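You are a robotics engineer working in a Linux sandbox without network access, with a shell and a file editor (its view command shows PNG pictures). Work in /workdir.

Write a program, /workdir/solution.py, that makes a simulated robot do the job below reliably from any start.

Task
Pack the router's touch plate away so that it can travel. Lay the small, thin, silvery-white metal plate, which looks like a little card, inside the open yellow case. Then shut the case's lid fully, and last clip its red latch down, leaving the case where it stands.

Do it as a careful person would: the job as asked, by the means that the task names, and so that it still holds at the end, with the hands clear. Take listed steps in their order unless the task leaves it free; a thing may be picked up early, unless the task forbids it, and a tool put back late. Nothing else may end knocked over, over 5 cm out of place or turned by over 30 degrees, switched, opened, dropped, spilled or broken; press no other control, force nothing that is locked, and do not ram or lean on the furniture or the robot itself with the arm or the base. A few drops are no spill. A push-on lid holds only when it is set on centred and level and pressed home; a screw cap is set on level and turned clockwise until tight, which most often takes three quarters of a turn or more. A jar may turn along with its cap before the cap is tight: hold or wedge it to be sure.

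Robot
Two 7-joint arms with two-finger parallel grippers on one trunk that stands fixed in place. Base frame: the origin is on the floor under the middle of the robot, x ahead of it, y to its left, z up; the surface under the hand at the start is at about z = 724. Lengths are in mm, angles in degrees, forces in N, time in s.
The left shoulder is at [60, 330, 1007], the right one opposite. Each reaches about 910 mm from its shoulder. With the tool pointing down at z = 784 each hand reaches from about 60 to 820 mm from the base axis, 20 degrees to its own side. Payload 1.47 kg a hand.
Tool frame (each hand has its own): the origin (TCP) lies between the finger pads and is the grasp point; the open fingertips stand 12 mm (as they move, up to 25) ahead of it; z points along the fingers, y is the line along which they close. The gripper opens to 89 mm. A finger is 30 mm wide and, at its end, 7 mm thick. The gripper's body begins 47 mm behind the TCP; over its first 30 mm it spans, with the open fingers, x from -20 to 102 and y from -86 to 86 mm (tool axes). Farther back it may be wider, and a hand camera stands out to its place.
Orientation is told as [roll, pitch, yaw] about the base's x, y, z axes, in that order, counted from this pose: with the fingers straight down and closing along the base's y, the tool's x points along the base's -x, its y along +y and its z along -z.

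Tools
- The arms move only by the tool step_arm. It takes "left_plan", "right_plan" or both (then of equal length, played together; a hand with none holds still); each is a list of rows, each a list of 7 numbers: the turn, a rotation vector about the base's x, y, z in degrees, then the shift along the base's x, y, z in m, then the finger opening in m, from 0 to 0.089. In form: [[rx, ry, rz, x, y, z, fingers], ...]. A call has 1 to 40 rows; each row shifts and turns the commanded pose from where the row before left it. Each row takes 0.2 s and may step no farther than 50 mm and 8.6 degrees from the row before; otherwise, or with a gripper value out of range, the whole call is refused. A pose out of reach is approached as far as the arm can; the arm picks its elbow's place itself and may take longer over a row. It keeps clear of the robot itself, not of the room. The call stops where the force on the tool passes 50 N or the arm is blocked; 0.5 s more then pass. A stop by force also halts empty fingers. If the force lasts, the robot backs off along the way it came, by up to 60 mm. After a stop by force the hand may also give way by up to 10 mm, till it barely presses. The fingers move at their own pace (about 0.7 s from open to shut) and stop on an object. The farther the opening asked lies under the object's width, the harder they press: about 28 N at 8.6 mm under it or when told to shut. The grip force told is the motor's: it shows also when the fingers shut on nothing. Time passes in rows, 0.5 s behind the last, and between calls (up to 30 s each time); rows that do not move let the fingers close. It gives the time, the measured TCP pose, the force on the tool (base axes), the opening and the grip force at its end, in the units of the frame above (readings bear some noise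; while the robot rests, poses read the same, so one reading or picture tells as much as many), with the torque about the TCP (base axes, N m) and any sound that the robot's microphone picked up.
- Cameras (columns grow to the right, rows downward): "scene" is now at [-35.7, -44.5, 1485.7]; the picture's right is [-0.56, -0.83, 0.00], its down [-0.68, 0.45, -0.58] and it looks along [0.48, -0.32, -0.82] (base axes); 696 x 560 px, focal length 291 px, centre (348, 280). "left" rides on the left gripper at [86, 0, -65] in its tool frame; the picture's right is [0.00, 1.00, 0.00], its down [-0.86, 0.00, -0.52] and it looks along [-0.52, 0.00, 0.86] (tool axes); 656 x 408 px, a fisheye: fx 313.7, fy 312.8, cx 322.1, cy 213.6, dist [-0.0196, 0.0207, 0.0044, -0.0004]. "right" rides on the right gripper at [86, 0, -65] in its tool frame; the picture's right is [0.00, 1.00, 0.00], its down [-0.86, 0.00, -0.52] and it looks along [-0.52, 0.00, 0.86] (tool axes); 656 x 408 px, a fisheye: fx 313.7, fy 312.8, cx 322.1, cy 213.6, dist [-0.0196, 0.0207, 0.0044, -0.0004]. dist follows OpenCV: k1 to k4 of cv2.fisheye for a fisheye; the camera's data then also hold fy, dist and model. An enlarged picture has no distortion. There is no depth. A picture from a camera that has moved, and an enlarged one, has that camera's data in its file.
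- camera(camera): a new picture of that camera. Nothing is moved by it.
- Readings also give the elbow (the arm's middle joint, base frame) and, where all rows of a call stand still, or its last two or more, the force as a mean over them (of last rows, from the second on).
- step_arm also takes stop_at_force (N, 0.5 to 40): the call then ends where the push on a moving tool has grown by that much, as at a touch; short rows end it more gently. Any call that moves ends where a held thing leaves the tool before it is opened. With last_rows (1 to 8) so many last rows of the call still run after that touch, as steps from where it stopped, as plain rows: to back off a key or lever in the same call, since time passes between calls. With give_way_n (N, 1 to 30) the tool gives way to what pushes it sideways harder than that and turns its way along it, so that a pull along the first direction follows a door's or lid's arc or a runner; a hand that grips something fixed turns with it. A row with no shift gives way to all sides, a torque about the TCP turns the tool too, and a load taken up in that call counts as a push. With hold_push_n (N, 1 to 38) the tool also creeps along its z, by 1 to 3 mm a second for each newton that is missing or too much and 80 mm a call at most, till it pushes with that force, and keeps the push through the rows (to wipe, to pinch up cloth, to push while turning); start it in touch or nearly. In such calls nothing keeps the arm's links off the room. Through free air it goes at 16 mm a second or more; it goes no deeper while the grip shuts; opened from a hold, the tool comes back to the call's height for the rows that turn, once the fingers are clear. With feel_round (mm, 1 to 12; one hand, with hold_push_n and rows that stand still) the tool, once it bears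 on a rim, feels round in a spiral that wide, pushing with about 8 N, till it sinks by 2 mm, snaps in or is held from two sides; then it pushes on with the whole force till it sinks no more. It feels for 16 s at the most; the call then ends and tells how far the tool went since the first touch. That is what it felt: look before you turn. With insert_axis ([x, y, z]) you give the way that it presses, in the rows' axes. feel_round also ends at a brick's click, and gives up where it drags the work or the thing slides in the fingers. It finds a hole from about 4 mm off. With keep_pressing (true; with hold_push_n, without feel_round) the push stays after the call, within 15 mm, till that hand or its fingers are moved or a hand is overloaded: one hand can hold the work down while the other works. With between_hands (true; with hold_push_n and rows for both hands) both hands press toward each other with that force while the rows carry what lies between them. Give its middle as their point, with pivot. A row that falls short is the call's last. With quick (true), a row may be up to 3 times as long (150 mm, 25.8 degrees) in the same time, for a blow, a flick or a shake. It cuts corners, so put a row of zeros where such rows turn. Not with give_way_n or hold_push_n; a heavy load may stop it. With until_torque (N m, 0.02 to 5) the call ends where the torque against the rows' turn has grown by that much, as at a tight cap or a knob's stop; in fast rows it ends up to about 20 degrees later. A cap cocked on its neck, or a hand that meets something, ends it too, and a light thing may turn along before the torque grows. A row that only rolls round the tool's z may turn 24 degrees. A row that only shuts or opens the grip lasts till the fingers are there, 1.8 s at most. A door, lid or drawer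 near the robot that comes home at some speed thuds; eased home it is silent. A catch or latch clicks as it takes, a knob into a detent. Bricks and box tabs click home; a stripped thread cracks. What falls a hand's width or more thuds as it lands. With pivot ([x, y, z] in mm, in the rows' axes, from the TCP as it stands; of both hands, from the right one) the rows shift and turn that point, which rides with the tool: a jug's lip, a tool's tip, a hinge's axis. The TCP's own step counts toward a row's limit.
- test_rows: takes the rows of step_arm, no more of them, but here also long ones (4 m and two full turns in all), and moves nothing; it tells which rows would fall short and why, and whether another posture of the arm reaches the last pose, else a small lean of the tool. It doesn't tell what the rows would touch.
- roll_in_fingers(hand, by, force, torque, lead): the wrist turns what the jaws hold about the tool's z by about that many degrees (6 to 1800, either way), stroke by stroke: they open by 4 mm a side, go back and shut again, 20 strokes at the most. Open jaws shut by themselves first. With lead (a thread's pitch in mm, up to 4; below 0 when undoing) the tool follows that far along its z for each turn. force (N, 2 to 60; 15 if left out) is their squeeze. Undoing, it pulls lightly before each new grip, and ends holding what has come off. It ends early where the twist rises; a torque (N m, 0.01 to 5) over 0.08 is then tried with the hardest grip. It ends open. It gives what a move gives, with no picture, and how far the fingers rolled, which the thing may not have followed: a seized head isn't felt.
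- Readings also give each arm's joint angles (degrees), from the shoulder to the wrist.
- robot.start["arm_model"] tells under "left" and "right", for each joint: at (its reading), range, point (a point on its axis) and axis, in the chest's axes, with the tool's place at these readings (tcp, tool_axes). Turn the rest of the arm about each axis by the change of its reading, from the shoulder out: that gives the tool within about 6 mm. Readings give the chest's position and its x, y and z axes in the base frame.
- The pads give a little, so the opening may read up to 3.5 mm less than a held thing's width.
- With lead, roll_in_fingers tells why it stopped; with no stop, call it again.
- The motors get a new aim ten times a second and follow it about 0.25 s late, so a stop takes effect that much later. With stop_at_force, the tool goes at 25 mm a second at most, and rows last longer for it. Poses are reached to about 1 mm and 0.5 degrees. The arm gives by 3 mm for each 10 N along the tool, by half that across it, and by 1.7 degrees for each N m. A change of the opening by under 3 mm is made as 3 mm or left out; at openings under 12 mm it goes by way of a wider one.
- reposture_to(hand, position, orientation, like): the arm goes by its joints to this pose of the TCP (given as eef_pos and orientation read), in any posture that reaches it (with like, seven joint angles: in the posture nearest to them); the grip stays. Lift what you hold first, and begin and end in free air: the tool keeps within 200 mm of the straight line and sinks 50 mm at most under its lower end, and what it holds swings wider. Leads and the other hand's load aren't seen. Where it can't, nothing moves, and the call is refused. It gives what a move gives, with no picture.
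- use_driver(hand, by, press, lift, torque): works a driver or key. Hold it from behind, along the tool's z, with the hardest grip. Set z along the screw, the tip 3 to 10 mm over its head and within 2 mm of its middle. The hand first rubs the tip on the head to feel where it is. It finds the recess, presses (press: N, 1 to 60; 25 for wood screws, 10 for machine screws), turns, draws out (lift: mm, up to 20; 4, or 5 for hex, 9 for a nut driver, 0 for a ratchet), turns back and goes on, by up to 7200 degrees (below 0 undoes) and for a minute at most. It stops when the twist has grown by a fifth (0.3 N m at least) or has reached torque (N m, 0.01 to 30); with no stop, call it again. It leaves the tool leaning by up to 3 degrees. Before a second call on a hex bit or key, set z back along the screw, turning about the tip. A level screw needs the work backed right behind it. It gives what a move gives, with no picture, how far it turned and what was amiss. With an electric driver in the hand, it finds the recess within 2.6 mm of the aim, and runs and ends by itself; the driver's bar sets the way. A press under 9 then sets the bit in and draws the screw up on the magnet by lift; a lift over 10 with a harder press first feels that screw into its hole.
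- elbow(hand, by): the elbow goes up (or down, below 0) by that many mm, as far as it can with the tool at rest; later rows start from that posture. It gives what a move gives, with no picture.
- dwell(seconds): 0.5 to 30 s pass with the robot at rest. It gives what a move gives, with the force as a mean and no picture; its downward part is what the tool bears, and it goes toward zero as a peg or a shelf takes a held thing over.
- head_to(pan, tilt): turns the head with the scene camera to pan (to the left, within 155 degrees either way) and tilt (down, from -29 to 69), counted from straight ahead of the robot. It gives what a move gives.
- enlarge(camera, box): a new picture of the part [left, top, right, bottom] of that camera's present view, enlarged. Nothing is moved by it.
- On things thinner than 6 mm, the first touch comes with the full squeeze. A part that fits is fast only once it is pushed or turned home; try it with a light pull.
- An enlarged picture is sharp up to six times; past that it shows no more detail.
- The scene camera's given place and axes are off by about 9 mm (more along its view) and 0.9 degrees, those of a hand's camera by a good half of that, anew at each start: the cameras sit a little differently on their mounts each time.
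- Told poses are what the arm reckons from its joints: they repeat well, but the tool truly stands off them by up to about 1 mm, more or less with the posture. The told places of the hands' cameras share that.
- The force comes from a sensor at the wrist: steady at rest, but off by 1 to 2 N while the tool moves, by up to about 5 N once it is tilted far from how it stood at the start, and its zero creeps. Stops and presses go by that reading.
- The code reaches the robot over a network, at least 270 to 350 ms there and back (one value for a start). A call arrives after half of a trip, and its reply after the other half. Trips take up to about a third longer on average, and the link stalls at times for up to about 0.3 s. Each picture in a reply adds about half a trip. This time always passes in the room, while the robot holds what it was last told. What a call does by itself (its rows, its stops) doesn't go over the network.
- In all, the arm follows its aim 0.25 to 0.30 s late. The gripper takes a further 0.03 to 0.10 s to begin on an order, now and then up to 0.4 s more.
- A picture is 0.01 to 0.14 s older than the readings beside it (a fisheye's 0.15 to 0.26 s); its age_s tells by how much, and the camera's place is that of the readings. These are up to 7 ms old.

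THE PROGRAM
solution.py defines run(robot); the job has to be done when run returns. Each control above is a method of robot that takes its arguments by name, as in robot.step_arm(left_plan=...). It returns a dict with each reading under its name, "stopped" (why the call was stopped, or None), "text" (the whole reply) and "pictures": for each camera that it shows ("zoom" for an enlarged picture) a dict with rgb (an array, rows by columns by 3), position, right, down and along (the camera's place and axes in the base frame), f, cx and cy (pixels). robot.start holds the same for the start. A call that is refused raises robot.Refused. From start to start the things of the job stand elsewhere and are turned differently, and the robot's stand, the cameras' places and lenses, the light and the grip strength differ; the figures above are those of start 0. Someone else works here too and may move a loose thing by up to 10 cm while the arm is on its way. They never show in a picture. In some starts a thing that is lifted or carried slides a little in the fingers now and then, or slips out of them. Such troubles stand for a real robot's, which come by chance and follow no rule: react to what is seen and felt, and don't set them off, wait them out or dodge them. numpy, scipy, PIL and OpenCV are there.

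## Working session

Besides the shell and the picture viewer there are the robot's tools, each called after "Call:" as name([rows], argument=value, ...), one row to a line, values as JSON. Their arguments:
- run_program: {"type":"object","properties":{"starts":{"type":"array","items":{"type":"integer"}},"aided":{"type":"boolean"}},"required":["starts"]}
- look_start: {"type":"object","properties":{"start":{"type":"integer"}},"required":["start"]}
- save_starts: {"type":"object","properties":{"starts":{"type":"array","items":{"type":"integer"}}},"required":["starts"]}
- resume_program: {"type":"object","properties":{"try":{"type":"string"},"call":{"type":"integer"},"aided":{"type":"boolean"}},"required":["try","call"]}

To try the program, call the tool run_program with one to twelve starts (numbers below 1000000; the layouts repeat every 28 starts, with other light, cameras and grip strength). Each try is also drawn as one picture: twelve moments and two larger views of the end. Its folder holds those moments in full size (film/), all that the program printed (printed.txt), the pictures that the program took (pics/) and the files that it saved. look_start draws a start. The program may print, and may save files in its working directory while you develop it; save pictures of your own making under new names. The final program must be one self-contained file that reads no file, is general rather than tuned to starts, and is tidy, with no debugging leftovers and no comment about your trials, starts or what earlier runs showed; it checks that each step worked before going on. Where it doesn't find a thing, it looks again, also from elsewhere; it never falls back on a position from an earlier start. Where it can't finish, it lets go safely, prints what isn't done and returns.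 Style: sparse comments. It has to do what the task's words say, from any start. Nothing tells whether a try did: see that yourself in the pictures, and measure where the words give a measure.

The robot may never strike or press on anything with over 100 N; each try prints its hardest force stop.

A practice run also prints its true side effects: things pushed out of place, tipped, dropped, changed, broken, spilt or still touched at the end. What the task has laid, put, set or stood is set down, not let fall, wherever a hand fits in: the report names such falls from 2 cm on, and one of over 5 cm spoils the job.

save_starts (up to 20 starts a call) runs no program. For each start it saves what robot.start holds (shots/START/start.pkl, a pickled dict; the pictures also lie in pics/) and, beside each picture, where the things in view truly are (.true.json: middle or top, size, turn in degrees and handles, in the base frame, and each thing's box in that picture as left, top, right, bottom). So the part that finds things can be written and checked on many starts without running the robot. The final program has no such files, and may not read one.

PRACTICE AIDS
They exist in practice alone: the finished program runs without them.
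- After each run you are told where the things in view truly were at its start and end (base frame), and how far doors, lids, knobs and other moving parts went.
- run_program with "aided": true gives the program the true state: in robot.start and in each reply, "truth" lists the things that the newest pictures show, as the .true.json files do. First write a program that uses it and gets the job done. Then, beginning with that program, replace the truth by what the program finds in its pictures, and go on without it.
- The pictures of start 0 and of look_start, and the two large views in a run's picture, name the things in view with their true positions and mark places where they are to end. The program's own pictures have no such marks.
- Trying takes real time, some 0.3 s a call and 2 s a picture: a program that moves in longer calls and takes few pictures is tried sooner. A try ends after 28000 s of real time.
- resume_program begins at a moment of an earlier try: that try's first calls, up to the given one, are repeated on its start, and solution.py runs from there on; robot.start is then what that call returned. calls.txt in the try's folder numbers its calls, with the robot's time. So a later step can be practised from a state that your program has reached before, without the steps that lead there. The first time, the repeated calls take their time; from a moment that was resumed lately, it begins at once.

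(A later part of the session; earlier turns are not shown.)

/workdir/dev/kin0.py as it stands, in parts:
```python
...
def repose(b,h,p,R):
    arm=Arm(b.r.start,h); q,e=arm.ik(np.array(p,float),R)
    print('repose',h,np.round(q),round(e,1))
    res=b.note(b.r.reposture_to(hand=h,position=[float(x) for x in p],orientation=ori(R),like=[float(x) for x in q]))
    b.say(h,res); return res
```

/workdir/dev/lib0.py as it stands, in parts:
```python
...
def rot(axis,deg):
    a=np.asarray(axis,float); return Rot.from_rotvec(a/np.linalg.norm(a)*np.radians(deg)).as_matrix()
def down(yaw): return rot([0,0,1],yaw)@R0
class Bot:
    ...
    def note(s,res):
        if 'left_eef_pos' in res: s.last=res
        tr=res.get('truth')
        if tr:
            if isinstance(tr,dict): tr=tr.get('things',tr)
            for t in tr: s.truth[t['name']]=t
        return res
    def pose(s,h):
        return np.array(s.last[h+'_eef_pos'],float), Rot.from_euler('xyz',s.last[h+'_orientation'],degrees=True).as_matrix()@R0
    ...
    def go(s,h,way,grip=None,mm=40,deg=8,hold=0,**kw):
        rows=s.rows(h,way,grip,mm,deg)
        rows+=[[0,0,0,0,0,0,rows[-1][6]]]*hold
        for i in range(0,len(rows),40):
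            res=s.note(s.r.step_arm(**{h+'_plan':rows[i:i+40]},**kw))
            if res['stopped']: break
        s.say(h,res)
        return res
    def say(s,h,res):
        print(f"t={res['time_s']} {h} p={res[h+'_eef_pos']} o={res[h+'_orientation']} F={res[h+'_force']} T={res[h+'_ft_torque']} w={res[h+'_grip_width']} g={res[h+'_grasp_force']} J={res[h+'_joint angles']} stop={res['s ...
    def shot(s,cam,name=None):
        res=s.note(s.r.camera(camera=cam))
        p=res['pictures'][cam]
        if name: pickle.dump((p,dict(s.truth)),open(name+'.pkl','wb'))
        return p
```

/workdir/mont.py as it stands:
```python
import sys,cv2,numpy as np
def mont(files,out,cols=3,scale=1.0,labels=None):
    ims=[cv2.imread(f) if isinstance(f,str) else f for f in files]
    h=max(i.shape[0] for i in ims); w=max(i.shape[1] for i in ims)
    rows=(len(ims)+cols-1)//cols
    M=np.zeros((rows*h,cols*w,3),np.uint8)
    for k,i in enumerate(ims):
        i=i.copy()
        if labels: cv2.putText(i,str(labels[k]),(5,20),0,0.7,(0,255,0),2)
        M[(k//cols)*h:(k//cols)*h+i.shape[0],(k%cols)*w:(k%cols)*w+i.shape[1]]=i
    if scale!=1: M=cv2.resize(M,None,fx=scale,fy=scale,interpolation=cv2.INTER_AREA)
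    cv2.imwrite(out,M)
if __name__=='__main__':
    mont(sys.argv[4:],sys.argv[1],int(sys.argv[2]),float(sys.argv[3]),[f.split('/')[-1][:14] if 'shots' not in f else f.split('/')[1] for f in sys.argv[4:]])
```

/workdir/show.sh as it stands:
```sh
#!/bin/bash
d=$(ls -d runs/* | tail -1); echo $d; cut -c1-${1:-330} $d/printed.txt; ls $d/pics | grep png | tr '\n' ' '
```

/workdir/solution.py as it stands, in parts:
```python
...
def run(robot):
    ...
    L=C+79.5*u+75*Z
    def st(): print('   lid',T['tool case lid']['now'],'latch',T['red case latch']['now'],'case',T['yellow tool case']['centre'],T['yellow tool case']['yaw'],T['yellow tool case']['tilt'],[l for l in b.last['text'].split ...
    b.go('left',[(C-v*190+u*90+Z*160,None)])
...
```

```bash
cd /workdir && ./show.sh 130; cat $(ls -d runs/* | tail -1)/calls.txt | tail -3
```

```text
runs/007_start0
t=84.3 left p=[381.5, -40.4, 883.6] o=[-0.3, -70.1, -112.7] F=[0.3, 0.4, -0.8] T=[-0.12, 0.06, 0.01] w=88.9 g=0.0 J=[22.2, 18.5, 1
t=88.0 right p=[279.7, -203.6, 919.5] o=[0.1, 0.0, 67.2] F=[0.3, 0.2, -0.1] T=[-0.04, 0.04, 0.0] w=0.0 g=23.0 J=[16.7, -44.0, 12.5
   lid -0.0 latch 77.7 case [387.0, -249.0, 755.0] 157.0 0 []
t=91.2 right p=[285.6, -205.2, 842.5] o=[-0.1, 0.4, 66.8] F=[0.0, 0.0, -0.4] T=[0.0, 0.0, 0.0] w=0.0 g=23.0 J=[15.7, -32.8, 15.6, 
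   lid -0.0 latch 77.7 case [387.0, -249.0, 755.0] 157.0 0 []
t=93.1 right p=[285.3, -205.9, 828.7] o=[0.2, -0.3, 67.3] F=[0.0, 0.2, -0.1] T=[-0.03, 0.0, 0.0] w=0.0 g=22.8 J=[15.9, -30.3, 15.3
   lid -0.0 latch 77.7 case [387.0, -249.0, 755.0] 157.0 0 []
t=94.4 right p=[285.9, -205.2, 824.2] o=[-0.2, 0.2, 66.8] F=[0.1, 0.2, 0.1] T=[-0.02, 0.02, 0.0] w=0.0 g=22.9 J=[15.6, -29.1, 16.4
   lid -0.0 latch 77.6 case [387.0, -249.0, 755.0] 157.0 0 []
t=95.7 right p=[285.7, -205.8, 818.3] o=[0.2, 0.1, 66.9] F=[-0.1, 0.3, 0.2] T=[-0.01, -0.01, 0.01] w=0.0 g=22.6 J=[15.5, -27.7, 16
   lid -0.0 latch 67.3 case [387.0, -249.0, 755.0] 157.0 0 []
t=97.0 right p=[285.4, -206.2, 813.3] o=[-0.1, -0.2, 67.2] F=[0.2, 0.1, 0.2] T=[0.0, 0.02, 0.0] w=0.0 g=23.0 J=[15.7, -27.0, 16.3,
   lid -0.0 latch 58.7 case [387.0, -249.0, 755.0] 157.0 0 []
t=98.3 right p=[285.8, -205.2, 808.5] o=[0.0, -0.2, 67.2] F=[0.2, 0.3, 0.3] T=[-0.03, 0.02, 0.01] w=0.0 g=22.3 J=[15.6, -25.6, 16.
   lid -0.0 latch 51.6 case [387.0, -249.0, 755.0] 157.0 0 []
t=100.7 right p=[288.6, -207.3, 803.8] o=[0.1, 0.3, 66.7] F=[-0.3, 0.4, 0.1] T=[0.0, 0.02, 0.01] w=0.0 g=22.6 J=[14.6, -23.6, 16.8
   lid -0.0 latch 39.2 case [387.0, -249.0, 755.0] 157.0 0 []
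t=102.0 right p=[290.5, -208.0, 798.1] o=[0.0, -0.2, 67.2] F=[-0.4, 0.6, 0.3] T=[-0.07, 0.01, 0.0] w=0.0 g=22.6 J=[14.5, -22.0, 16
   lid -0.0 latch 27.0 case [387.0, -249.0, 755.0] 157.0 0 []
t=103.4 right p=[295.2, -209.8, 793.9] o=[-0.1, 0.0, 66.9] F=[-0.4, 0.0, 0.1] T=[-0.01, 0.0, 0.01] w=0.0 g=22.0 J=[13.4, -20.0, 16
   lid -0.0 latch 22.8 case [392.0, -251.0, 755.0] 157.0 0 []
t=104.7 right p=[299.2, -210.0, 791.1] o=[-0.5, -0.1, 66.9] F=[-1.0, 1.0, 3.5] T=[-0.11, -0.11, 0.01] w=0.0 g=23.2 J=[12.8, -18.6,
   lid -0.0 latch 20.5 case [395.0, -252.0, 755.0] 157.0 0 []
t=106.9 right p=[300.8, -211.3, 791.4] o=[-0.1, 0.1, 67.0] F=[-1.1, 0.7, 6.9] T=[-0.18, -0.22, 0.0] w=0.0 g=22.6 J=[12.5, -18.2, 1
   lid -0.0 latch 20.4 case [397.0, -253.0, 755.0] 157.0 0 []
t=108.0 right p=[302.7, -212.2, 790.8] o=[-0.4, 0.1, 66.9] F=[-2.2, 1.4, 10.5] T=[-0.26, -0.37, 0.01] w=0.0 g=22.9 J=[12.1, -18.0,
   lid -0.0 latch 20.4 case [399.0, -254.0, 755.0] 157.0 0 []
t=109.0 right p=[304.9, -213.0, 791.3] o=[-0.3, -0.4, 67.0] F=[-2.4, 2.2, 13.3] T=[-0.34, -0.45, 0.01] w=0.0 g=22.7 J=[12.1, -17.8
   lid -0.0 latch 20.4 case [401.0, -255.0, 755.0] 157.0 0 []
t=110.1 right p=[305.9, -214.1, 791.0] o=[-0.4, 0.0, 67.0] F=[-4.1, 2.5, 18.0] T=[-0.43, -0.65, -0.03] w=0.0 g=22.7 J=[11.7, -17.5
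   lid -0.0 latch 20.4 case [402.0, -256.0, 755.0] 157.0 0 []
t=111.2 right p=[308.0, -214.8, 790.9] o=[-0.6, 0.0, 67.0] F=[-4.9, 2.4, 20.0] T=[-0.45, -0.72, -0.03] w=0.0 g=22.2 J=[11.4, -17.2
   lid -0.0 latch 20.2 case [404.0, -257.0, 755.0] 157.0 0 []
t=112.2 right p=[311.0, -215.0, 791.1] o=[-0.3, 0.1, 67.0] F=[-4.7, 1.0, 24.9] T=[-0.49, -0.87, -0.05] w=0.0 g=22.7 J=[11.0, -16.4
   lid -0.0 latch 20.1 case [407.0, -257.0, 755.0] 157.0 0 []
061_left.png 065_right.png 066_left.png 067_zoom.png 076_left.png 077_zoom.png 083_left.png 084_zoom.png 092_left.png 093_zoom.png 71 112.2 s step_arm
72 112.6 s camera
73 113.1 s enlarge
```

View /workdir/tmp/a.png

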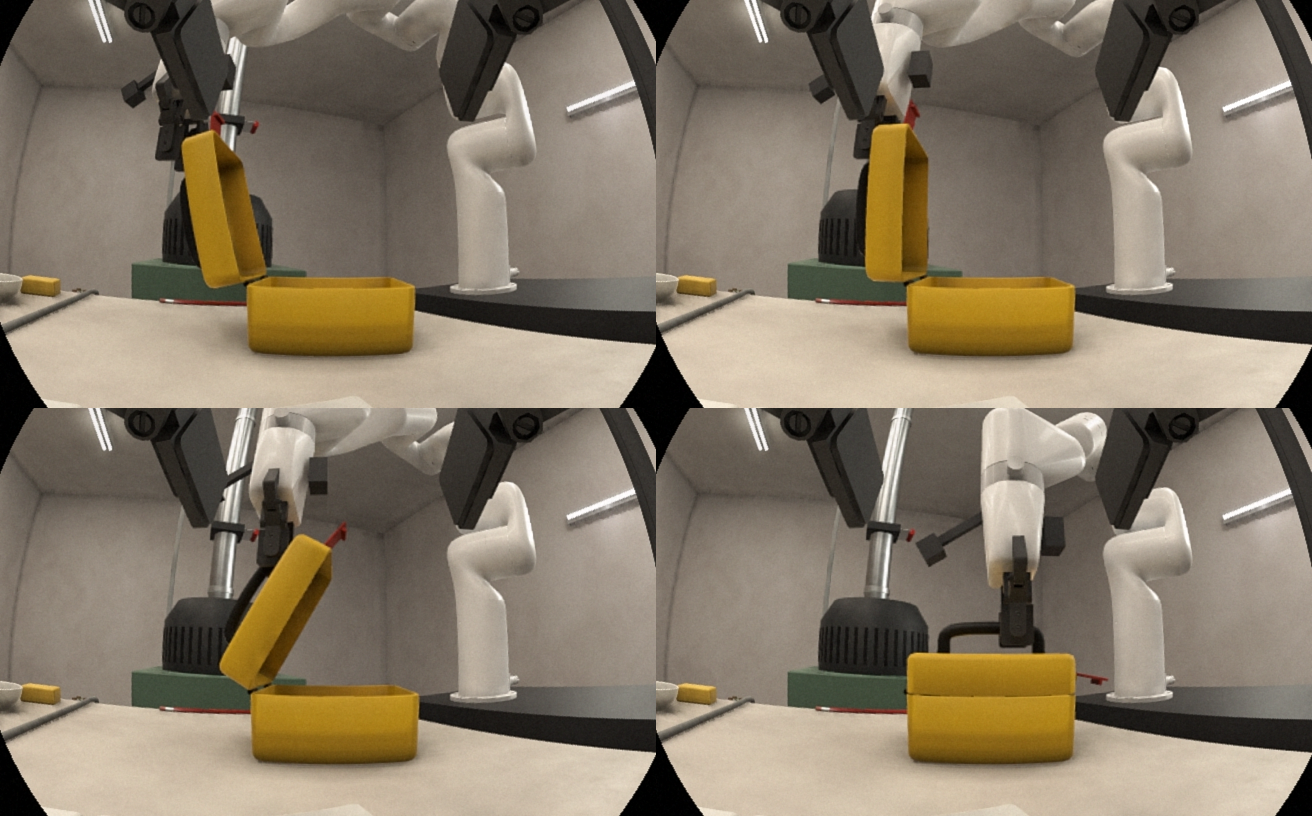

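```bash
cd /workdir && python3 - <<'E'
import sys; sys.path.insert(0,'dev')
from viz import *
from mont import mont
R='runs/007_start0/pics/'
mont([cv2.imread(R+n+'.png')[::-1,::-1].copy() for n in ('067_zoom','077_zoom','084_zoom','093_zoom','092_left','065_right')],'tmp/a.png',3)
E
```

```text
(no output)
```

View /workdir/tmp/a.png

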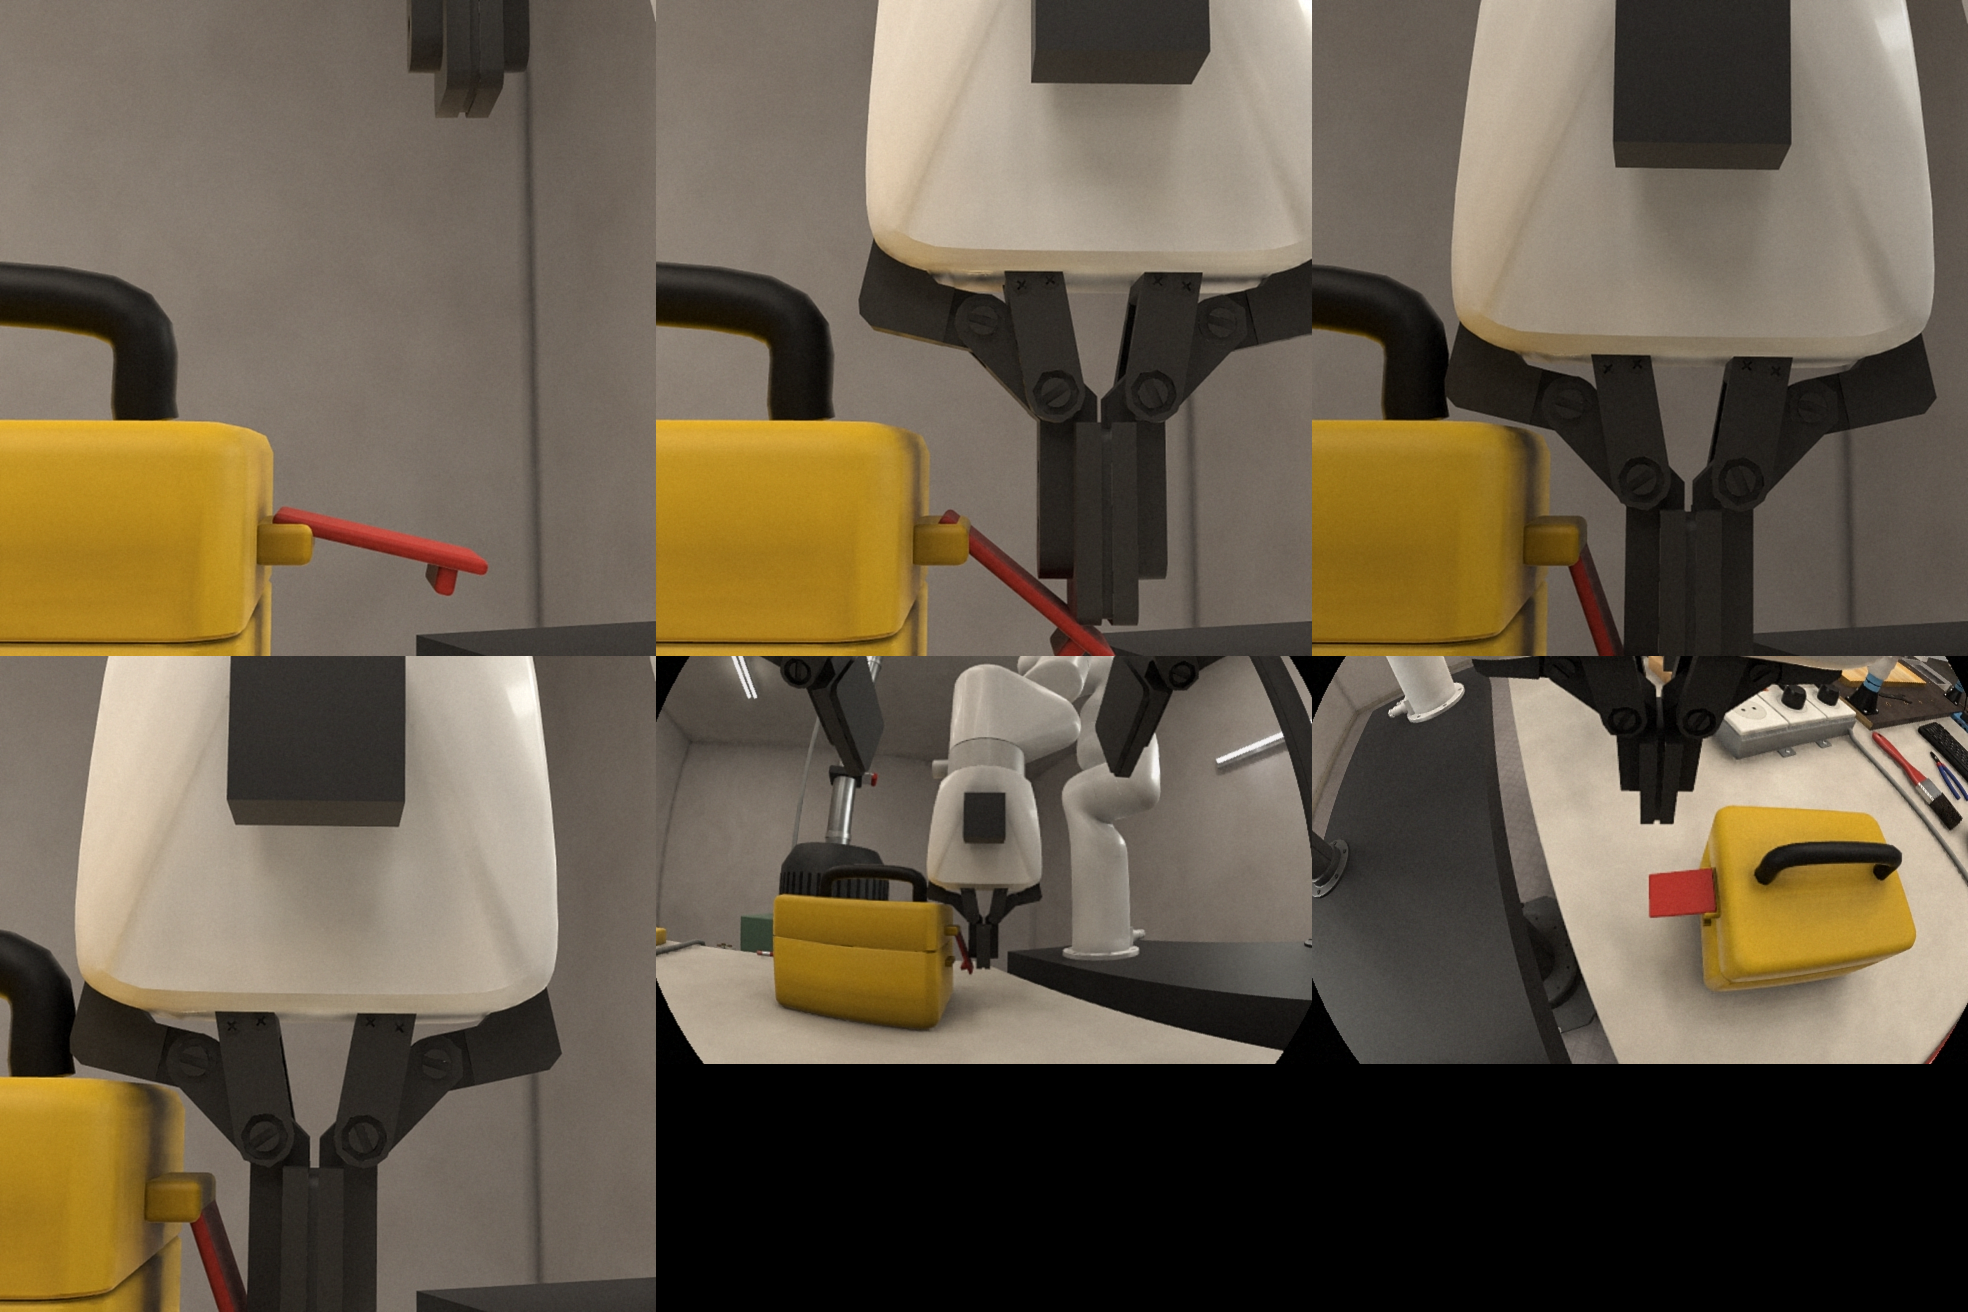

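```bash
cd /workdir && cat > dev/e4.py <<'E'
def run(robot):
    b=Bot(robot)
    T=b.truth
    C=np.array([390,-250,724.]); yaw=157
    u=rot([0,0,1],yaw)@[1,0,0]; v=np.cross([0,0,1],u); Z=np.array([0,0,1.])
    L=C+79.5*u+75*Z
    def st(): print('   lid',T['tool case lid']['now'],'latch',T['red case latch']['now'],'case',T['yellow tool case']['centre'],T['yellow tool case']['yaw'],T['yellow tool case']['tilt'],[l for l in b.last['text'].split('\n') if 'sound' in l or 'click' in l])
    b.go('right',[(C+Z*350,None),([350,-450,1100],None)],grip=0)
    b.go('left',[(C-v*290+u*90+Z*300,None)])
    R=rot(v,15)@down(yaw+180)
    print(R[:,2]@u,R[:,0]@u)
    repose(b,'left',L+Z*220+u*60,R)
    edge=R@np.array([-15,0,24.5])
    b.go('left',[(L+Z*40+u*34-edge,R)],grip=0)
    b.shot('left'); st()
    for du,dz in ((30,0),(28,-15),(22,-25),(18,-30),(15,-32),(12,-34),(10,-34),(8,-34),(6,-34),(4,-34),(2,-34),(0,-34)):
        b.go('left',[(L+du*u+dz*Z-edge,R)],mm=3 if dz<0 else 20); st()
        if (du,dz) in((15,-32),(0,-34)):  b.shot('left')
E
cat dev/lib0.py dev/kin0.py dev/e4.py > solution.py
```

```text
(no output)
```

Call:
resume_program(try="runs/006_start0", call=46, aided=true)

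```text
start 0: the program ran to its end; ended at 112 s after 19 calls; force stops 0; side effects: touch plate tipped; yellow case tipped; yellow case was pushed out of place; yellow case lid is still touched; picture: runs/008_start0/film.png
truly, at the start (base frame, mm): aluminium touch plate middle [392.0, -34.0, 725.0], turned 38.0 degrees; yellow case top [394.0, -252.0, 728.0], turned 157.0 degrees; tool case lid middle [512.0, -302.0, 853.0], turned to 105.0 degrees (shut 0.0, open 105.0); red case latch middle [519.0, -304.0, 956.0], turned to 80.0 degrees (shut 0.0, open 80.0); blast gate middle [447.0, -760.0, 1152.0], slid to 0.0 (shut 0.0, open 68.0); control box plug middle [600.0, 0.0, 774.0], turned 180.0 degrees; orange-ringed surfacing router bit middle [495.0, 110.0, 755.0], turned 180.0 degrees; yellow tool case middle [391.0, -251.0, 755.0], turned 157.0 degrees; green-ringed dovetail router bit middle [495.0, 140.0, 757.0], turned 180.0 degrees; stick battery middle [565.0, 115.0, 770.0], turned -90.0 degrees
truly, at the end (base frame, mm): aluminium touch plate middle [413.0, -474.0, 859.0], turned -113.0 degrees; tool case lid middle [369.0, -458.0, 1047.0], turned to 64.2 degrees (shut 0.0, open 105.0); red case latch middle [274.0, -417.0, 1038.0], turned to 77.5 degrees (shut 0.0, open 80.0); yellow tool case middle [420.0, -480.0, 921.0], turned 157.0 degrees; blast gate middle [447.0, -760.0, 1152.0], slid to 0.0 (shut 0.0, open 68.0); pencil middle [510.0, -476.0, 728.0], turned 180.0 degrees; control box plug middle [600.0, 0.0, 774.0], turned -180.0 degrees; orange-ringed surfacing router bit middle [495.0, 110.0, 755.0], turned 180.0 degrees; green-ringed dovetail router bit middle [495.0, 140.0, 757.0], turned 180.0 degrees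; stick battery middle [565.0, 115.0, 770.0], turned -90.0 degrees; blue-ringed ball router bit middle [495.0, 170.0, 760.0], turned 180.0 degrees; beech bit block middle [495.0, 170.0, 739.0], turned 180.0 degrees; router plug middle [686.0, 0.0, 774.0], turned 180.0 degrees
truly, parts that move: tool case lid turns from 0 (shut) to 105 (open) degrees: 105 at the start, -0 to 105 on the way, 64.2 at the end; red case latch turns from 0 (shut) to 80 (open) degrees: 80 at the start, 77.5 to 80 on the way, 77.5 at the end; blast gate slides from 0 (shut) to 68 (open) mm: 0 at the start, 0 to 0 on the way, 0 at the end; program dial turns from 0 (shut) to 180 (open) degrees: 0 at the start, 0 to 0 on the way, 0 at the end; emergency stop slides from 0 (shut) to 8 (open) mm: 0 at the start, 0 to 0 on the way, 0 at the end
1, -1.7, 113.9, -20.1, 31.5, -115.8] stop=None []
   lid 63.7 latch 77.6 case [421.0, -480.0, 922.0] 157.0 57 []
t=99.9 left p=[277.8, -202.6, 793.8] o=[-0.2, -15.1, -22.9] F=[0.1, 0.3, 0.2] T=[-0.04, 0.02, 0.0] w=0.0 g=23.1 J=[71.6, 28.0, -1.8, 113.2, -20.5, 29.9, -115.8] stop=None []
   lid 63.7 latch 77.6 case [421.0, -480.0, 922.0] 157.0 57 []
t=101.4 left p=[280.8, -203.6, 789.1] o=[-0.2, -15.1, -22.9] F=[0.0, 0.2, -0.1] T=[-0.03, -0.01, 0.0] w=0.0 g=22.1 J=[71.4, 28.8, -1.8, 112.8, -20.6, 29.5, -115.9] stop=None []
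   lid 63.8 latch 77.6 case [421.0, -480.0, 922.0] 157.0 57 []
t=102.7 left p=[283.3, -205.5, 786.1] o=[-0.2, -15.1, -22.9] F=[-0.5, 0.4, -0.2] T=[-0.06, -0.07, 0.0] w=0.0 g=22.6 J=[71.1, 29.5, -1.8, 112.2, -20.6, 29.3, -116.1] stop=None []
   lid 63.8 latch 77.6 case [420.0, -480.0, 921.0] 157.0 57 []
t=104.5 left p=[286.7, -205.8, 784.5] o=[0.4, -14.7, -23.1] F=[-0.2, 0.2, 0.0] T=[-0.02, -0.03, 0.0] w=0.0 g=22.8 J=[70.7, 30.2, -1.5, 111.1, -20.3, 30.3, -116.8] stop=None []
   lid 63.9 latch 77.6 case [420.0, -480.0, 921.0] 157.0 57 []
t=105.5 left p=[288.6, -206.9, 784.7] o=[-0.2, -15.1, -22.9] F=[0.2, 0.1, -0.3] T=[-0.03, 0.01, 0.0] w=0.0 g=22.6 J=[70.6, 30.2, -1.7, 111.4, -20.5, 29.3, -116.6] stop=None []
   lid 63.9 latch 77.6 case [420.0, -480.0, 921.0] 157.0 57 []
t=106.6 left p=[290.1, -208.1, 785.5] o=[-0.2, -15.1, -23.0] F=[0.1, -0.1, 0.0] T=[0.0, 0.0, 0.0] w=0.0 g=22.8 J=[70.4, 30.3, -1.6, 111.0, -20.4, 29.6, -116.9] stop=None []
   lid 63.9 latch 77.6 case [420.0, -480.0, 921.0] 157.0 57 []
t=107.7 left p=[292.0, -208.4, 784.7] o=[0.3, -14.7, -23.1] F=[0.0, -0.1, -0.2] T=[0.0, 0.0, 0.0] w=0.0 g=22.4 J=[70.1, 30.8, -1.4, 110.1, -20.1, 30.5, -117.4] stop=None []
   lid 64.1 latch 77.6 case [420.0, -480.0, 921.0] 157.0 57 []
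t=108.8 left p=[294.0, -208.3, 784.2] o=[-0.2, -15.1, -23.0] F=[-0.4, 0.1, 0.0] T=[-0.02, -0.06, 0.01] w=0.0 g=23.0 J=[69.9, 30.7, -1.5, 110.6, -20.3, 29.4, -117.3] stop=None []
   lid 64.1 latch 77.6 case [420.0, -480.0, 921.0] 157.0 57 []
t=109.9 left p=[295.6, -211.1, 785.1] o=[0.2, -15.2, -23.2] F=[-0.5, -0.2, 0.1] T=[0.02, -0.08, 0.02] w=0.0 g=22.8 J=[70.1, 31.1, -1.6, 109.6, -20.5, 30.3, -117.4] stop=None []
   lid 64.2 latch 77.6 case [420.0, -480.0, 921.0] 157.0 57 []
t=111.0 left p=[297.9, -210.3, 785.0] o=[-0.2, -15.1, -23.0] F=[0.0, -0.2, 0.0] T=[0.03, 0.0, 0.01] w=0.0 g=23.0 J=[69.5, 31.1, -1.3, 109.9, -20.2, 29.7, -117.8] stop=None []
   lid 64.2 latch 77.6 case [420.0, -480.0, 921.0] 157.0 57 []
```

```bash
cd /workdir && ./show.sh 130 | head -14; cat $(ls -d runs/* | tail -1)/calls.txt | tail -3
```

```text
runs/008_start0
t=86.1 right p=[349.7, -450.3, 1100.1] o=[-0.4, -0.6, 157.0] F=[0.1, 0.3, -4.5] T=[0.07, 0.31, 0.01] w=14.0 g=27.6 J=[21.1, -37.6,
t=88.0 left p=[420.6, 52.3, 1024.1] o=[-0.5, -70.0, -112.4] F=[-0.1, 0.7, -0.7] T=[-0.13, 0.03, 0.08] w=88.9 g=0.1 J=[13.6, 4.1, -
-0.2588190451025208 0.9659258262890684
repose left [  73.    9.    0.  101.  -13.   61. -124.] 0.0
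t=92.5 left p=[261.1, -196.5, 1019.3] o=[-0.1, -15.1, -23.0] F=[0.3, -0.1, -0.1] T=[0.02, 0.03, -0.01] w=88.9 g=0.1 J=[72.0, 8.9, 
t=94.3 left p=[266.4, -196.2, 858.5] o=[0.1, -14.9, -23.0] F=[0.1, 0.2, 0.6] T=[-0.03, 0.03, -0.01] w=0.0 g=23.1 J=[70.0, 19.5, 1.
   lid 63.6 latch 77.6 case [421.0, -481.0, 922.0] 157.0 57 []
t=96.1 left p=[270.3, -199.3, 819.0] o=[0.2, -14.9, -23.0] F=[0.0, 0.5, 0.4] T=[-0.07, 0.02, -0.01] w=0.0 g=23.0 J=[72.3, 24.2, -1
   lid 63.7 latch 77.6 case [421.0, -481.0, 922.0] 157.0 57 []
t=98.2 left p=[272.0, -199.6, 803.8] o=[0.2, -14.9, -23.0] F=[-0.1, 0.1, -0.2] T=[-0.02, -0.03, 0.0] w=0.0 g=22.5 J=[72.1, 26.1, -
   lid 63.7 latch 77.6 case [421.0, -480.0, 922.0] 157.0 57 []
t=99.9 left p=[277.8, -202.6, 793.8] o=[-0.2, -15.1, -22.9] F=[0.1, 0.3, 0.2] T=[-0.04, 0.02, 0.0] w=0.0 g=23.1 J=[71.6, 28.0, -1.
   lid 63.7 latch 77.6 case [421.0, -480.0, 922.0] 157.0 57 []
63 109.9 s step_arm
64 111.0 s step_arm
65 111.3 s camera
```

```bash
cd /workdir && sed -i "s/(\[350,-450,1100\],None)\],grip=0)/([350,-450,1100],None)])/" dev/e4.py && cat dev/lib0.py dev/kin0.py dev/e4.py > solution.py
```

```text
(no output)
```

Call:
resume_program(try="runs/006_start0", call=46, aided=true)

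```text
start 0: the program ran to its end; ended at 112 s after 19 calls; force stops 0; side effects: none; picture: runs/009_start0/film.png
truly, at the start (base frame, mm): aluminium touch plate middle [392.0, -34.0, 725.0], turned 38.0 degrees; yellow case top [394.0, -252.0, 728.0], turned 157.0 degrees; tool case lid middle [512.0, -302.0, 853.0], turned to 105.0 degrees (shut 0.0, open 105.0); red case latch middle [519.0, -304.0, 956.0], turned to 80.0 degrees (shut 0.0, open 80.0); blast gate middle [447.0, -760.0, 1152.0], slid to 0.0 (shut 0.0, open 68.0); control box plug middle [600.0, 0.0, 774.0], turned 180.0 degrees; orange-ringed surfacing router bit middle [495.0, 110.0, 755.0], turned 180.0 degrees; yellow tool case middle [391.0, -251.0, 755.0], turned 157.0 degrees; green-ringed dovetail router bit middle [495.0, 140.0, 757.0], turned 180.0 degrees; stick battery middle [565.0, 115.0, 770.0], turned -90.0 degrees
truly, at the end (base frame, mm): tool case lid middle [398.0, -253.0, 820.0], turned to -0.0 degrees (shut 0.0, open 105.0); red case latch middle [320.0, -219.0, 778.0], turned to 5.7 degrees (shut 0.0, open 80.0); yellow tool case middle [396.0, -252.0, 755.0], turned 156.0 degrees; blast gate middle [447.0, -760.0, 1152.0], slid to 0.0 (shut 0.0, open 68.0); pencil middle [510.0, -476.0, 728.0], turned 180.0 degrees; control box plug middle [600.0, 0.0, 774.0], turned -180.0 degrees; orange-ringed surfacing router bit middle [495.0, 110.0, 755.0], turned 180.0 degrees; green-ringed dovetail router bit middle [495.0, 140.0, 757.0], turned 180.0 degrees; stick battery middle [565.0, 115.0, 770.0], turned -90.0 degrees; blue-ringed ball router bit middle [495.0, 170.0, 760.0], turned 180.0 degrees; beech bit block middle [495.0, 170.0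, 739.0], turned 180.0 degrees; router plug middle [686.0, 0.0, 774.0], turned 180.0 degrees
truly, parts that move: tool case lid turns from 0 (shut) to 105 (open) degrees: 105 at the start, -0 to 105 on the way, -0 at the end; red case latch turns from 0 (shut) to 80 (open) degrees: 80 at the start, 5.7 to 80 on the way, 5.7 at the end; blast gate slides from 0 (shut) to 68 (open) mm: 0 at the start, 0 to 0 on the way, 0 at the end; program dial turns from 0 (shut) to 180 (open) degrees: 0 at the start, 0 to 0 on the way, 0 at the end; emergency stop slides from 0 (shut) to 8 (open) mm: 0 at the start, 0 to 0 on the way, 0 at the end
 g=22.7 J=[72.1, 25.8, -1.7, 114.4, -20.0, 30.9, -115.5] stop=None []
   lid -0.0 latch 52.3 case [387.0, -249.0, 755.0] 157.0 0 []
t=100.1 left p=[278.0, -201.9, 794.1] o=[0.1, -15.1, -23.2] F=[-0.1, 0.1, 0.3] T=[-0.01, 0.03, 0.0] w=0.0 g=21.3 J=[71.7, 27.9, -1.9, 113.2, -20.6, 30.2, -115.9] stop=None []
   lid -0.0 latch 30.7 case [387.0, -249.0, 755.0] 157.0 0 []
t=101.6 left p=[280.8, -204.2, 788.3] o=[0.2, -14.7, -23.2] F=[-0.1, -0.1, -0.2] T=[-0.01, -0.03, 0.01] w=0.0 g=23.1 J=[71.2, 29.1, -1.6, 112.2, -20.2, 30.2, -116.5] stop=None []
   lid -0.0 latch 21.2 case [387.0, -249.0, 755.0] 157.0 0 []
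t=102.9 left p=[283.2, -204.8, 786.8] o=[0.1, -15.1, -22.7] F=[0.0, 0.3, 0.2] T=[-0.05, 0.04, -0.01] w=0.0 g=22.8 J=[71.4, 29.5, -2.0, 112.0, -20.7, 29.8, -115.7] stop=None []
   lid -0.0 latch 16.8 case [387.0, -249.0, 755.0] 157.0 0 []
t=104.7 left p=[287.0, -206.2, 784.7] o=[-0.4, -15.0, -23.1] F=[-0.2, 0.0, 0.0] T=[0.0, -0.04, 0.01] w=0.0 g=23.3 J=[70.5, 30.0, -1.5, 111.8, -20.4, 29.0, -116.8] stop=None []
   lid -0.0 latch 9.5 case [387.0, -249.0, 755.0] 157.0 0 []
t=105.8 left p=[288.2, -206.7, 784.3] o=[0.1, -15.1, -23.2] F=[0.1, 0.0, 0.3] T=[0.0, 0.02, 0.01] w=0.0 g=22.8 J=[70.8, 30.3, -1.8, 111.3, -20.6, 29.6, -116.7] stop=None []
   lid -0.0 latch 5.8 case [387.0, -249.0, 755.0] 157.0 0 []
t=106.8 left p=[289.7, -208.4, 785.3] o=[0.1, -15.1, -22.7] F=[-0.7, 0.4, 0.4] T=[0.0, 0.02, 0.0] w=0.0 g=22.6 J=[70.7, 30.5, -1.8, 110.7, -20.5, 30.0, -116.4] stop=None []
   lid -0.0 latch 5.7 case [388.0, -249.0, 755.0] 157.0 0 []
t=107.9 left p=[293.5, -208.0, 785.0] o=[0.2, -14.6, -23.3] F=[0.2, 0.6, 0.1] T=[-0.11, 0.02, -0.03] w=0.0 g=22.6 J=[69.7, 30.7, -1.2, 110.2, -19.9, 30.4, -118.0] stop=None []
   lid -0.0 latch 5.7 case [391.0, -250.0, 755.0] 156.0 0 []
t=109.0 left p=[293.3, -209.9, 784.6] o=[-0.4, -15.0, -22.7] F=[-1.0, 0.7, 0.7] T=[-0.02, -0.01, 0.0] w=0.0 g=22.2 J=[70.0, 30.8, -1.4, 110.4, -20.1, 29.6, -117.2] stop=None []
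   lid -0.0 latch 5.7 case [391.0, -250.0, 755.0] 156.0 0 []
t=110.1 left p=[296.1, -209.2, 784.7] o=[0.1, -15.1, -22.8] F=[-0.7, 0.3, 0.0] T=[-0.02, 0.0, 0.0] w=0.0 g=23.1 J=[69.9, 31.0, -1.6, 109.9, -20.3, 30.1, -117.3] stop=None []
   lid -0.0 latch 5.7 case [394.0, -250.0, 755.0] 156.0 0 []
t=111.2 left p=[297.5, -211.0, 784.9] o=[0.1, -15.0, -23.3] F=[-0.4, 0.0, 0.1] T=[0.03, -0.02, 0.02] w=0.0 g=22.7 J=[69.7, 31.3, -1.3, 109.5, -20.2, 30.2, -117.9] stop=None []
   lid -0.0 latch 5.7 case [396.0, -252.0, 755.0] 156.0 0 []
```

```bash
cd /workdir && ./show.sh 130 | head -12; cat $(ls -d runs/* | tail -1)/calls.txt | tail -3
```

```text
runs/009_start0
t=85.9 right p=[349.1, -450.0, 1099.9] o=[-0.6, -0.1, 157.0] F=[0.1, 0.4, -0.1] T=[-0.05, 0.02, 0.0] w=39.9 g=0.1 J=[20.8, -38.2, 
t=87.8 left p=[419.8, 51.8, 1023.6] o=[-0.6, -70.1, -112.3] F=[-0.2, 0.6, -0.3] T=[-0.06, 0.01, 0.07] w=88.9 g=0.1 J=[13.7, 4.0, -
-0.2588190451025208 0.9659258262890684
repose left [  73.    9.    0.  101.  -13.   61. -124.] 0.0
t=92.3 left p=[261.8, -195.5, 1019.0] o=[0.1, -15.1, -23.3] F=[-0.2, 0.2, -0.1] T=[-0.03, -0.04, 0.0] w=88.9 g=0.0 J=[72.3, 8.9, 1
t=94.2 left p=[266.8, -197.6, 858.6] o=[0.0, -14.8, -22.7] F=[0.5, 0.4, -0.1] T=[-0.05, 0.06, -0.01] w=0.0 g=23.1 J=[70.3, 19.7, 1
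   lid -0.0 latch 77.7 case [387.0, -249.0, 755.0] 157.0 0 []
t=96.1 left p=[269.4, -199.0, 819.0] o=[0.1, -15.2, -23.2] F=[-0.3, 0.1, -0.1] T=[-0.02, -0.05, 0.0] w=0.0 g=23.0 J=[72.5, 24.1, -
   lid -0.0 latch 76.4 case [387.0, -249.0, 755.0] 157.0 0 []
t=98.2 left p=[271.6, -199.3, 804.5] o=[-0.4, -15.0, -22.6] F=[-0.2, -0.1, -0.1] T=[0.0, -0.02, 0.01] w=0.0 g=22.7 J=[72.1, 25.8, 
   lid -0.0 latch 52.3 case [387.0, -249.0, 755.0] 157.0 0 []
63 110.1 s step_arm
64 111.2 s step_arm
65 111.5 s camera
```

```bash
cd /workdir && cat > dev/e5.py <<'E'
def run(robot):
    b=Bot(robot)
    T=b.truth
    C=np.array([399,-253,724.]); yaw=156
    u=rot([0,0,1],yaw)@[1,0,0]; v=np.cross([0,0,1],u); Z=np.array([0,0,1.])
    L=C+79.5*u+75*Z
    b.grip['left']=0
    def st(): print('   lid',T['tool case lid']['now'],'latch',T['red case latch']['now'],'case',T['yellow tool case']['centre'],T['yellow tool case']['yaw'],T['yellow tool case']['tilt'],b.last['right_force'],[l for l in b.last['text'].split('\n') if 'sound' in l or 'click' in l])
    p,R=b.pose('left')
    b.go('left',[(p+u*12,R)])
    Q=rot(v,-15)@down(yaw)
    G=C-25*u+122*Z-Q[:,2]*10
    b.go('right',[(G+Z*150-u*80,Q)],grip=45)
    b.go('right',[(G-Q[:,2]*40,Q),(G,Q)],mm=15)
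    b.go('right',[(G,Q)],grip=0,hold=3);st()
    b.shot('left'); b.shot('right')
    for k in range(20):
        r=b.note(robot.step_arm(left_plan=[[0,0,0,*(float(x) for x in -u*(0.008 if k==0 else 0.001)),0]]+[[0,0,0,0,0,0,0]]*2)); b.say('left',r); st()
        if T['red case latch']['now']<1: print(r['text']); break
    b.shot('left'); b.shot('right')
    b.go('left',[(p+u*30,R)]);st()
    b.shot('left')
E
cat dev/lib0.py dev/kin0.py dev/e5.py > solution.py
```

```text
(no output)
```

Call:
resume_program(try="runs/009_start0", call=65, aided=true)

```text
start 0: the program ran to its end; ended at 155 s after 30 calls; force stops 0; side effects: yellow case lid is still touched; picture: runs/010_start0/film.png
truly, at the start (base frame, mm): aluminium touch plate middle [392.0, -34.0, 725.0], turned 38.0 degrees; yellow case top [394.0, -252.0, 728.0], turned 157.0 degrees; tool case lid middle [512.0, -302.0, 853.0], turned to 105.0 degrees (shut 0.0, open 105.0); red case latch middle [519.0, -304.0, 956.0], turned to 80.0 degrees (shut 0.0, open 80.0); blast gate middle [447.0, -760.0, 1152.0], slid to 0.0 (shut 0.0, open 68.0); control box plug middle [600.0, 0.0, 774.0], turned 180.0 degrees; orange-ringed surfacing router bit middle [495.0, 110.0, 755.0], turned 180.0 degrees; yellow tool case middle [391.0, -251.0, 755.0], turned 157.0 degrees; green-ringed dovetail router bit middle [495.0, 140.0, 757.0], turned 180.0 degrees; stick battery middle [565.0, 115.0, 770.0], turned -90.0 degrees
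truly, at the end (base frame, mm): tool case lid middle [397.0, -252.0, 820.0], turned to -0.0 degrees (shut 0.0, open 105.0); yellow tool case middle [394.0, -251.0, 756.0], turned 156.0 degrees; pencil middle [510.0, -476.0, 728.0], turned 180.0 degrees; control box plug middle [600.0, 0.0, 774.0], turned -180.0 degrees; router plug middle [686.0, 0.0, 774.0], turned 180.0 degrees; orange-ringed surfacing router bit middle [495.0, 110.0, 755.0], turned 180.0 degrees; oil brush middle [790.0, -175.0, 732.0], turned -90.0 degrees; green-ringed dovetail router bit middle [495.0, 140.0, 757.0], turned 180.0 degrees; stick battery middle [565.0, 115.0, 770.0], turned -90.0 degrees; oil dish middle [820.0, -345.0, 739.0], turned 180.0 degrees; blue-ringed ball router bit middle [495.0, 170.0, 760.0], turned 180.0 degrees; beech bit block middle [495.0, 170.0, 739.0], turned 180.0 degrees; extractor switch middle [288.0, -645.0, 665.0], slid to -0.0 (shut 0.0, open 30.0)
truly, parts that move: tool case lid turns from 0 (shut) to 105 (open) degrees: 105 at the start, -0 to 105 on the way, -0 at the end; red case latch turns from 0 (shut) to 80 (open) degrees: 80 at the start, 4.7 to 80 on the way, 5.8 at the end; blast gate slides from 0 (shut) to 68 (open) mm: 0 at the start, 0 to 0 on the way, 0 at the end; program dial turns from 0 (shut) to 180 (open) degrees: 0 at the start, 0 to 0 on the way, 0 at the end; emergency stop slides from 0 (shut) to 8 (open) mm: 0 at the start, 0 to 0 on the way, 0 at the end; extractor switch slides from 0 (shut) to 30 (open) mm: -0 at the start, -0 to -0 on the way, -0 at the end
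0.2, -14.7, -23.4] F=[-5.2, 3.4, 0.0] T=[0.05, 0.07, 0.03] w=0.0 g=21.7 J=[68.8, 31.8, -0.6, 108.5, -20.1, 30.9, -118.5] stop=None []
   lid -0.0 latch 5.2 case [398.0, -253.0, 756.0] 156.0 0 [4.5, -2.7, -0.1] []
t=141.7 left p=[300.7, -213.6, 784.3] o=[0.2, -14.8, -23.4] F=[-6.0, 4.2, 1.5] T=[0.06, 0.01, 0.04] w=0.0 g=22.1 J=[68.8, 32.0, -0.6, 108.3, -20.1, 30.9, -118.5] stop=None []
   lid -0.0 latch 5.1 case [399.0, -253.0, 756.0] 156.0 1 [5.0, -3.3, -0.3] []
t=143.1 left p=[301.3, -213.7, 784.3] o=[0.3, -14.6, -23.5] F=[-6.6, 3.7, 0.2] T=[0.03, 0.04, 0.02] w=0.0 g=21.8 J=[68.6, 32.0, -0.5, 108.1, -20.0, 31.0, -118.9] stop=None []
   lid -0.0 latch 5.1 case [399.0, -253.0, 756.0] 156.0 1 [5.4, -3.4, -0.2] []
t=144.6 left p=[301.7, -214.2, 784.2] o=[0.4, -14.6, -23.5] F=[-7.0, 5.1, 1.0] T=[0.06, 0.04, 0.04] w=0.0 g=21.8 J=[68.6, 32.2, -0.4, 107.9, -20.0, 31.3, -118.9] stop=None []
   lid -0.0 latch 5.0 case [400.0, -254.0, 757.0] 156.0 1 [6.2, -3.9, -0.2] []
t=146.1 left p=[301.9, -214.3, 784.0] o=[0.3, -14.6, -23.6] F=[-7.6, 4.7, 1.0] T=[0.05, 0.07, 0.02] w=0.0 g=22.0 J=[68.5, 32.2, -0.4, 107.8, -20.0, 31.2, -119.0] stop=None []
   lid -0.0 latch 4.9 case [400.0, -254.0, 757.0] 156.0 1 [6.3, -4.2, -0.2] []
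t=147.6 left p=[303.0, -214.9, 784.0] o=[0.3, -14.5, -23.6] F=[-8.3, 5.3, 1.5] T=[0.06, 0.06, 0.03] w=0.0 g=21.8 J=[68.4, 32.3, -0.3, 107.6, -19.9, 31.4, -119.2] stop=None []
   lid -0.0 latch 4.9 case [401.0, -254.0, 757.0] 156.0 1 [6.8, -4.5, 0.0] []
t=149.1 left p=[303.5, -215.2, 784.0] o=[0.4, -14.5, -23.6] F=[-8.8, 5.7, 1.7] T=[0.06, 0.06, 0.04] w=0.0 g=21.8 J=[68.3, 32.4, -0.3, 107.5, -19.9, 31.4, -119.3] stop=None []
   lid -0.0 latch 4.8 case [401.0, -254.0, 757.0] 156.0 2 [7.1, -4.6, 0.3] []
t=150.5 left p=[303.8, -215.4, 783.9] o=[0.4, -14.5, -23.6] F=[-9.3, 6.5, 1.9] T=[0.03, 0.06, 0.04] w=0.0 g=22.0 J=[68.2, 32.5, -0.2, 107.3, -19.8, 31.5, -119.3] stop=None []
   lid -0.0 latch 4.7 case [402.0, -255.0, 758.0] 156.0 2 [7.4, -4.9, 0.6] []
t=152.0 left p=[304.8, -216.1, 783.8] o=[0.4, -14.4, -23.6] F=[-9.3, 6.7, 2.0] T=[0.07, 0.13, 0.04] w=0.0 g=22.2 J=[68.2, 32.7, -0.2, 107.1, -19.8, 31.7, -119.4] stop=None []
   lid -0.0 latch 4.7 case [403.0, -255.0, 758.0] 157.0 2 [7.9, -5.6, 1.5] []
t=154.3 left p=[275.8, -199.8, 786.3] o=[-0.3, -15.6, -22.9] F=[-0.1, 0.1, -0.6] T=[-0.02, -0.01, -0.01] w=0.0 g=22.9 J=[73.2, 28.3, -3.4, 114.4, -20.8, 28.0, -115.0] stop=None []
   lid -0.0 latch 5.8 case [394.0, -251.0, 756.0] 156.0 0 [-0.1, 0.2, -1.2] []
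```

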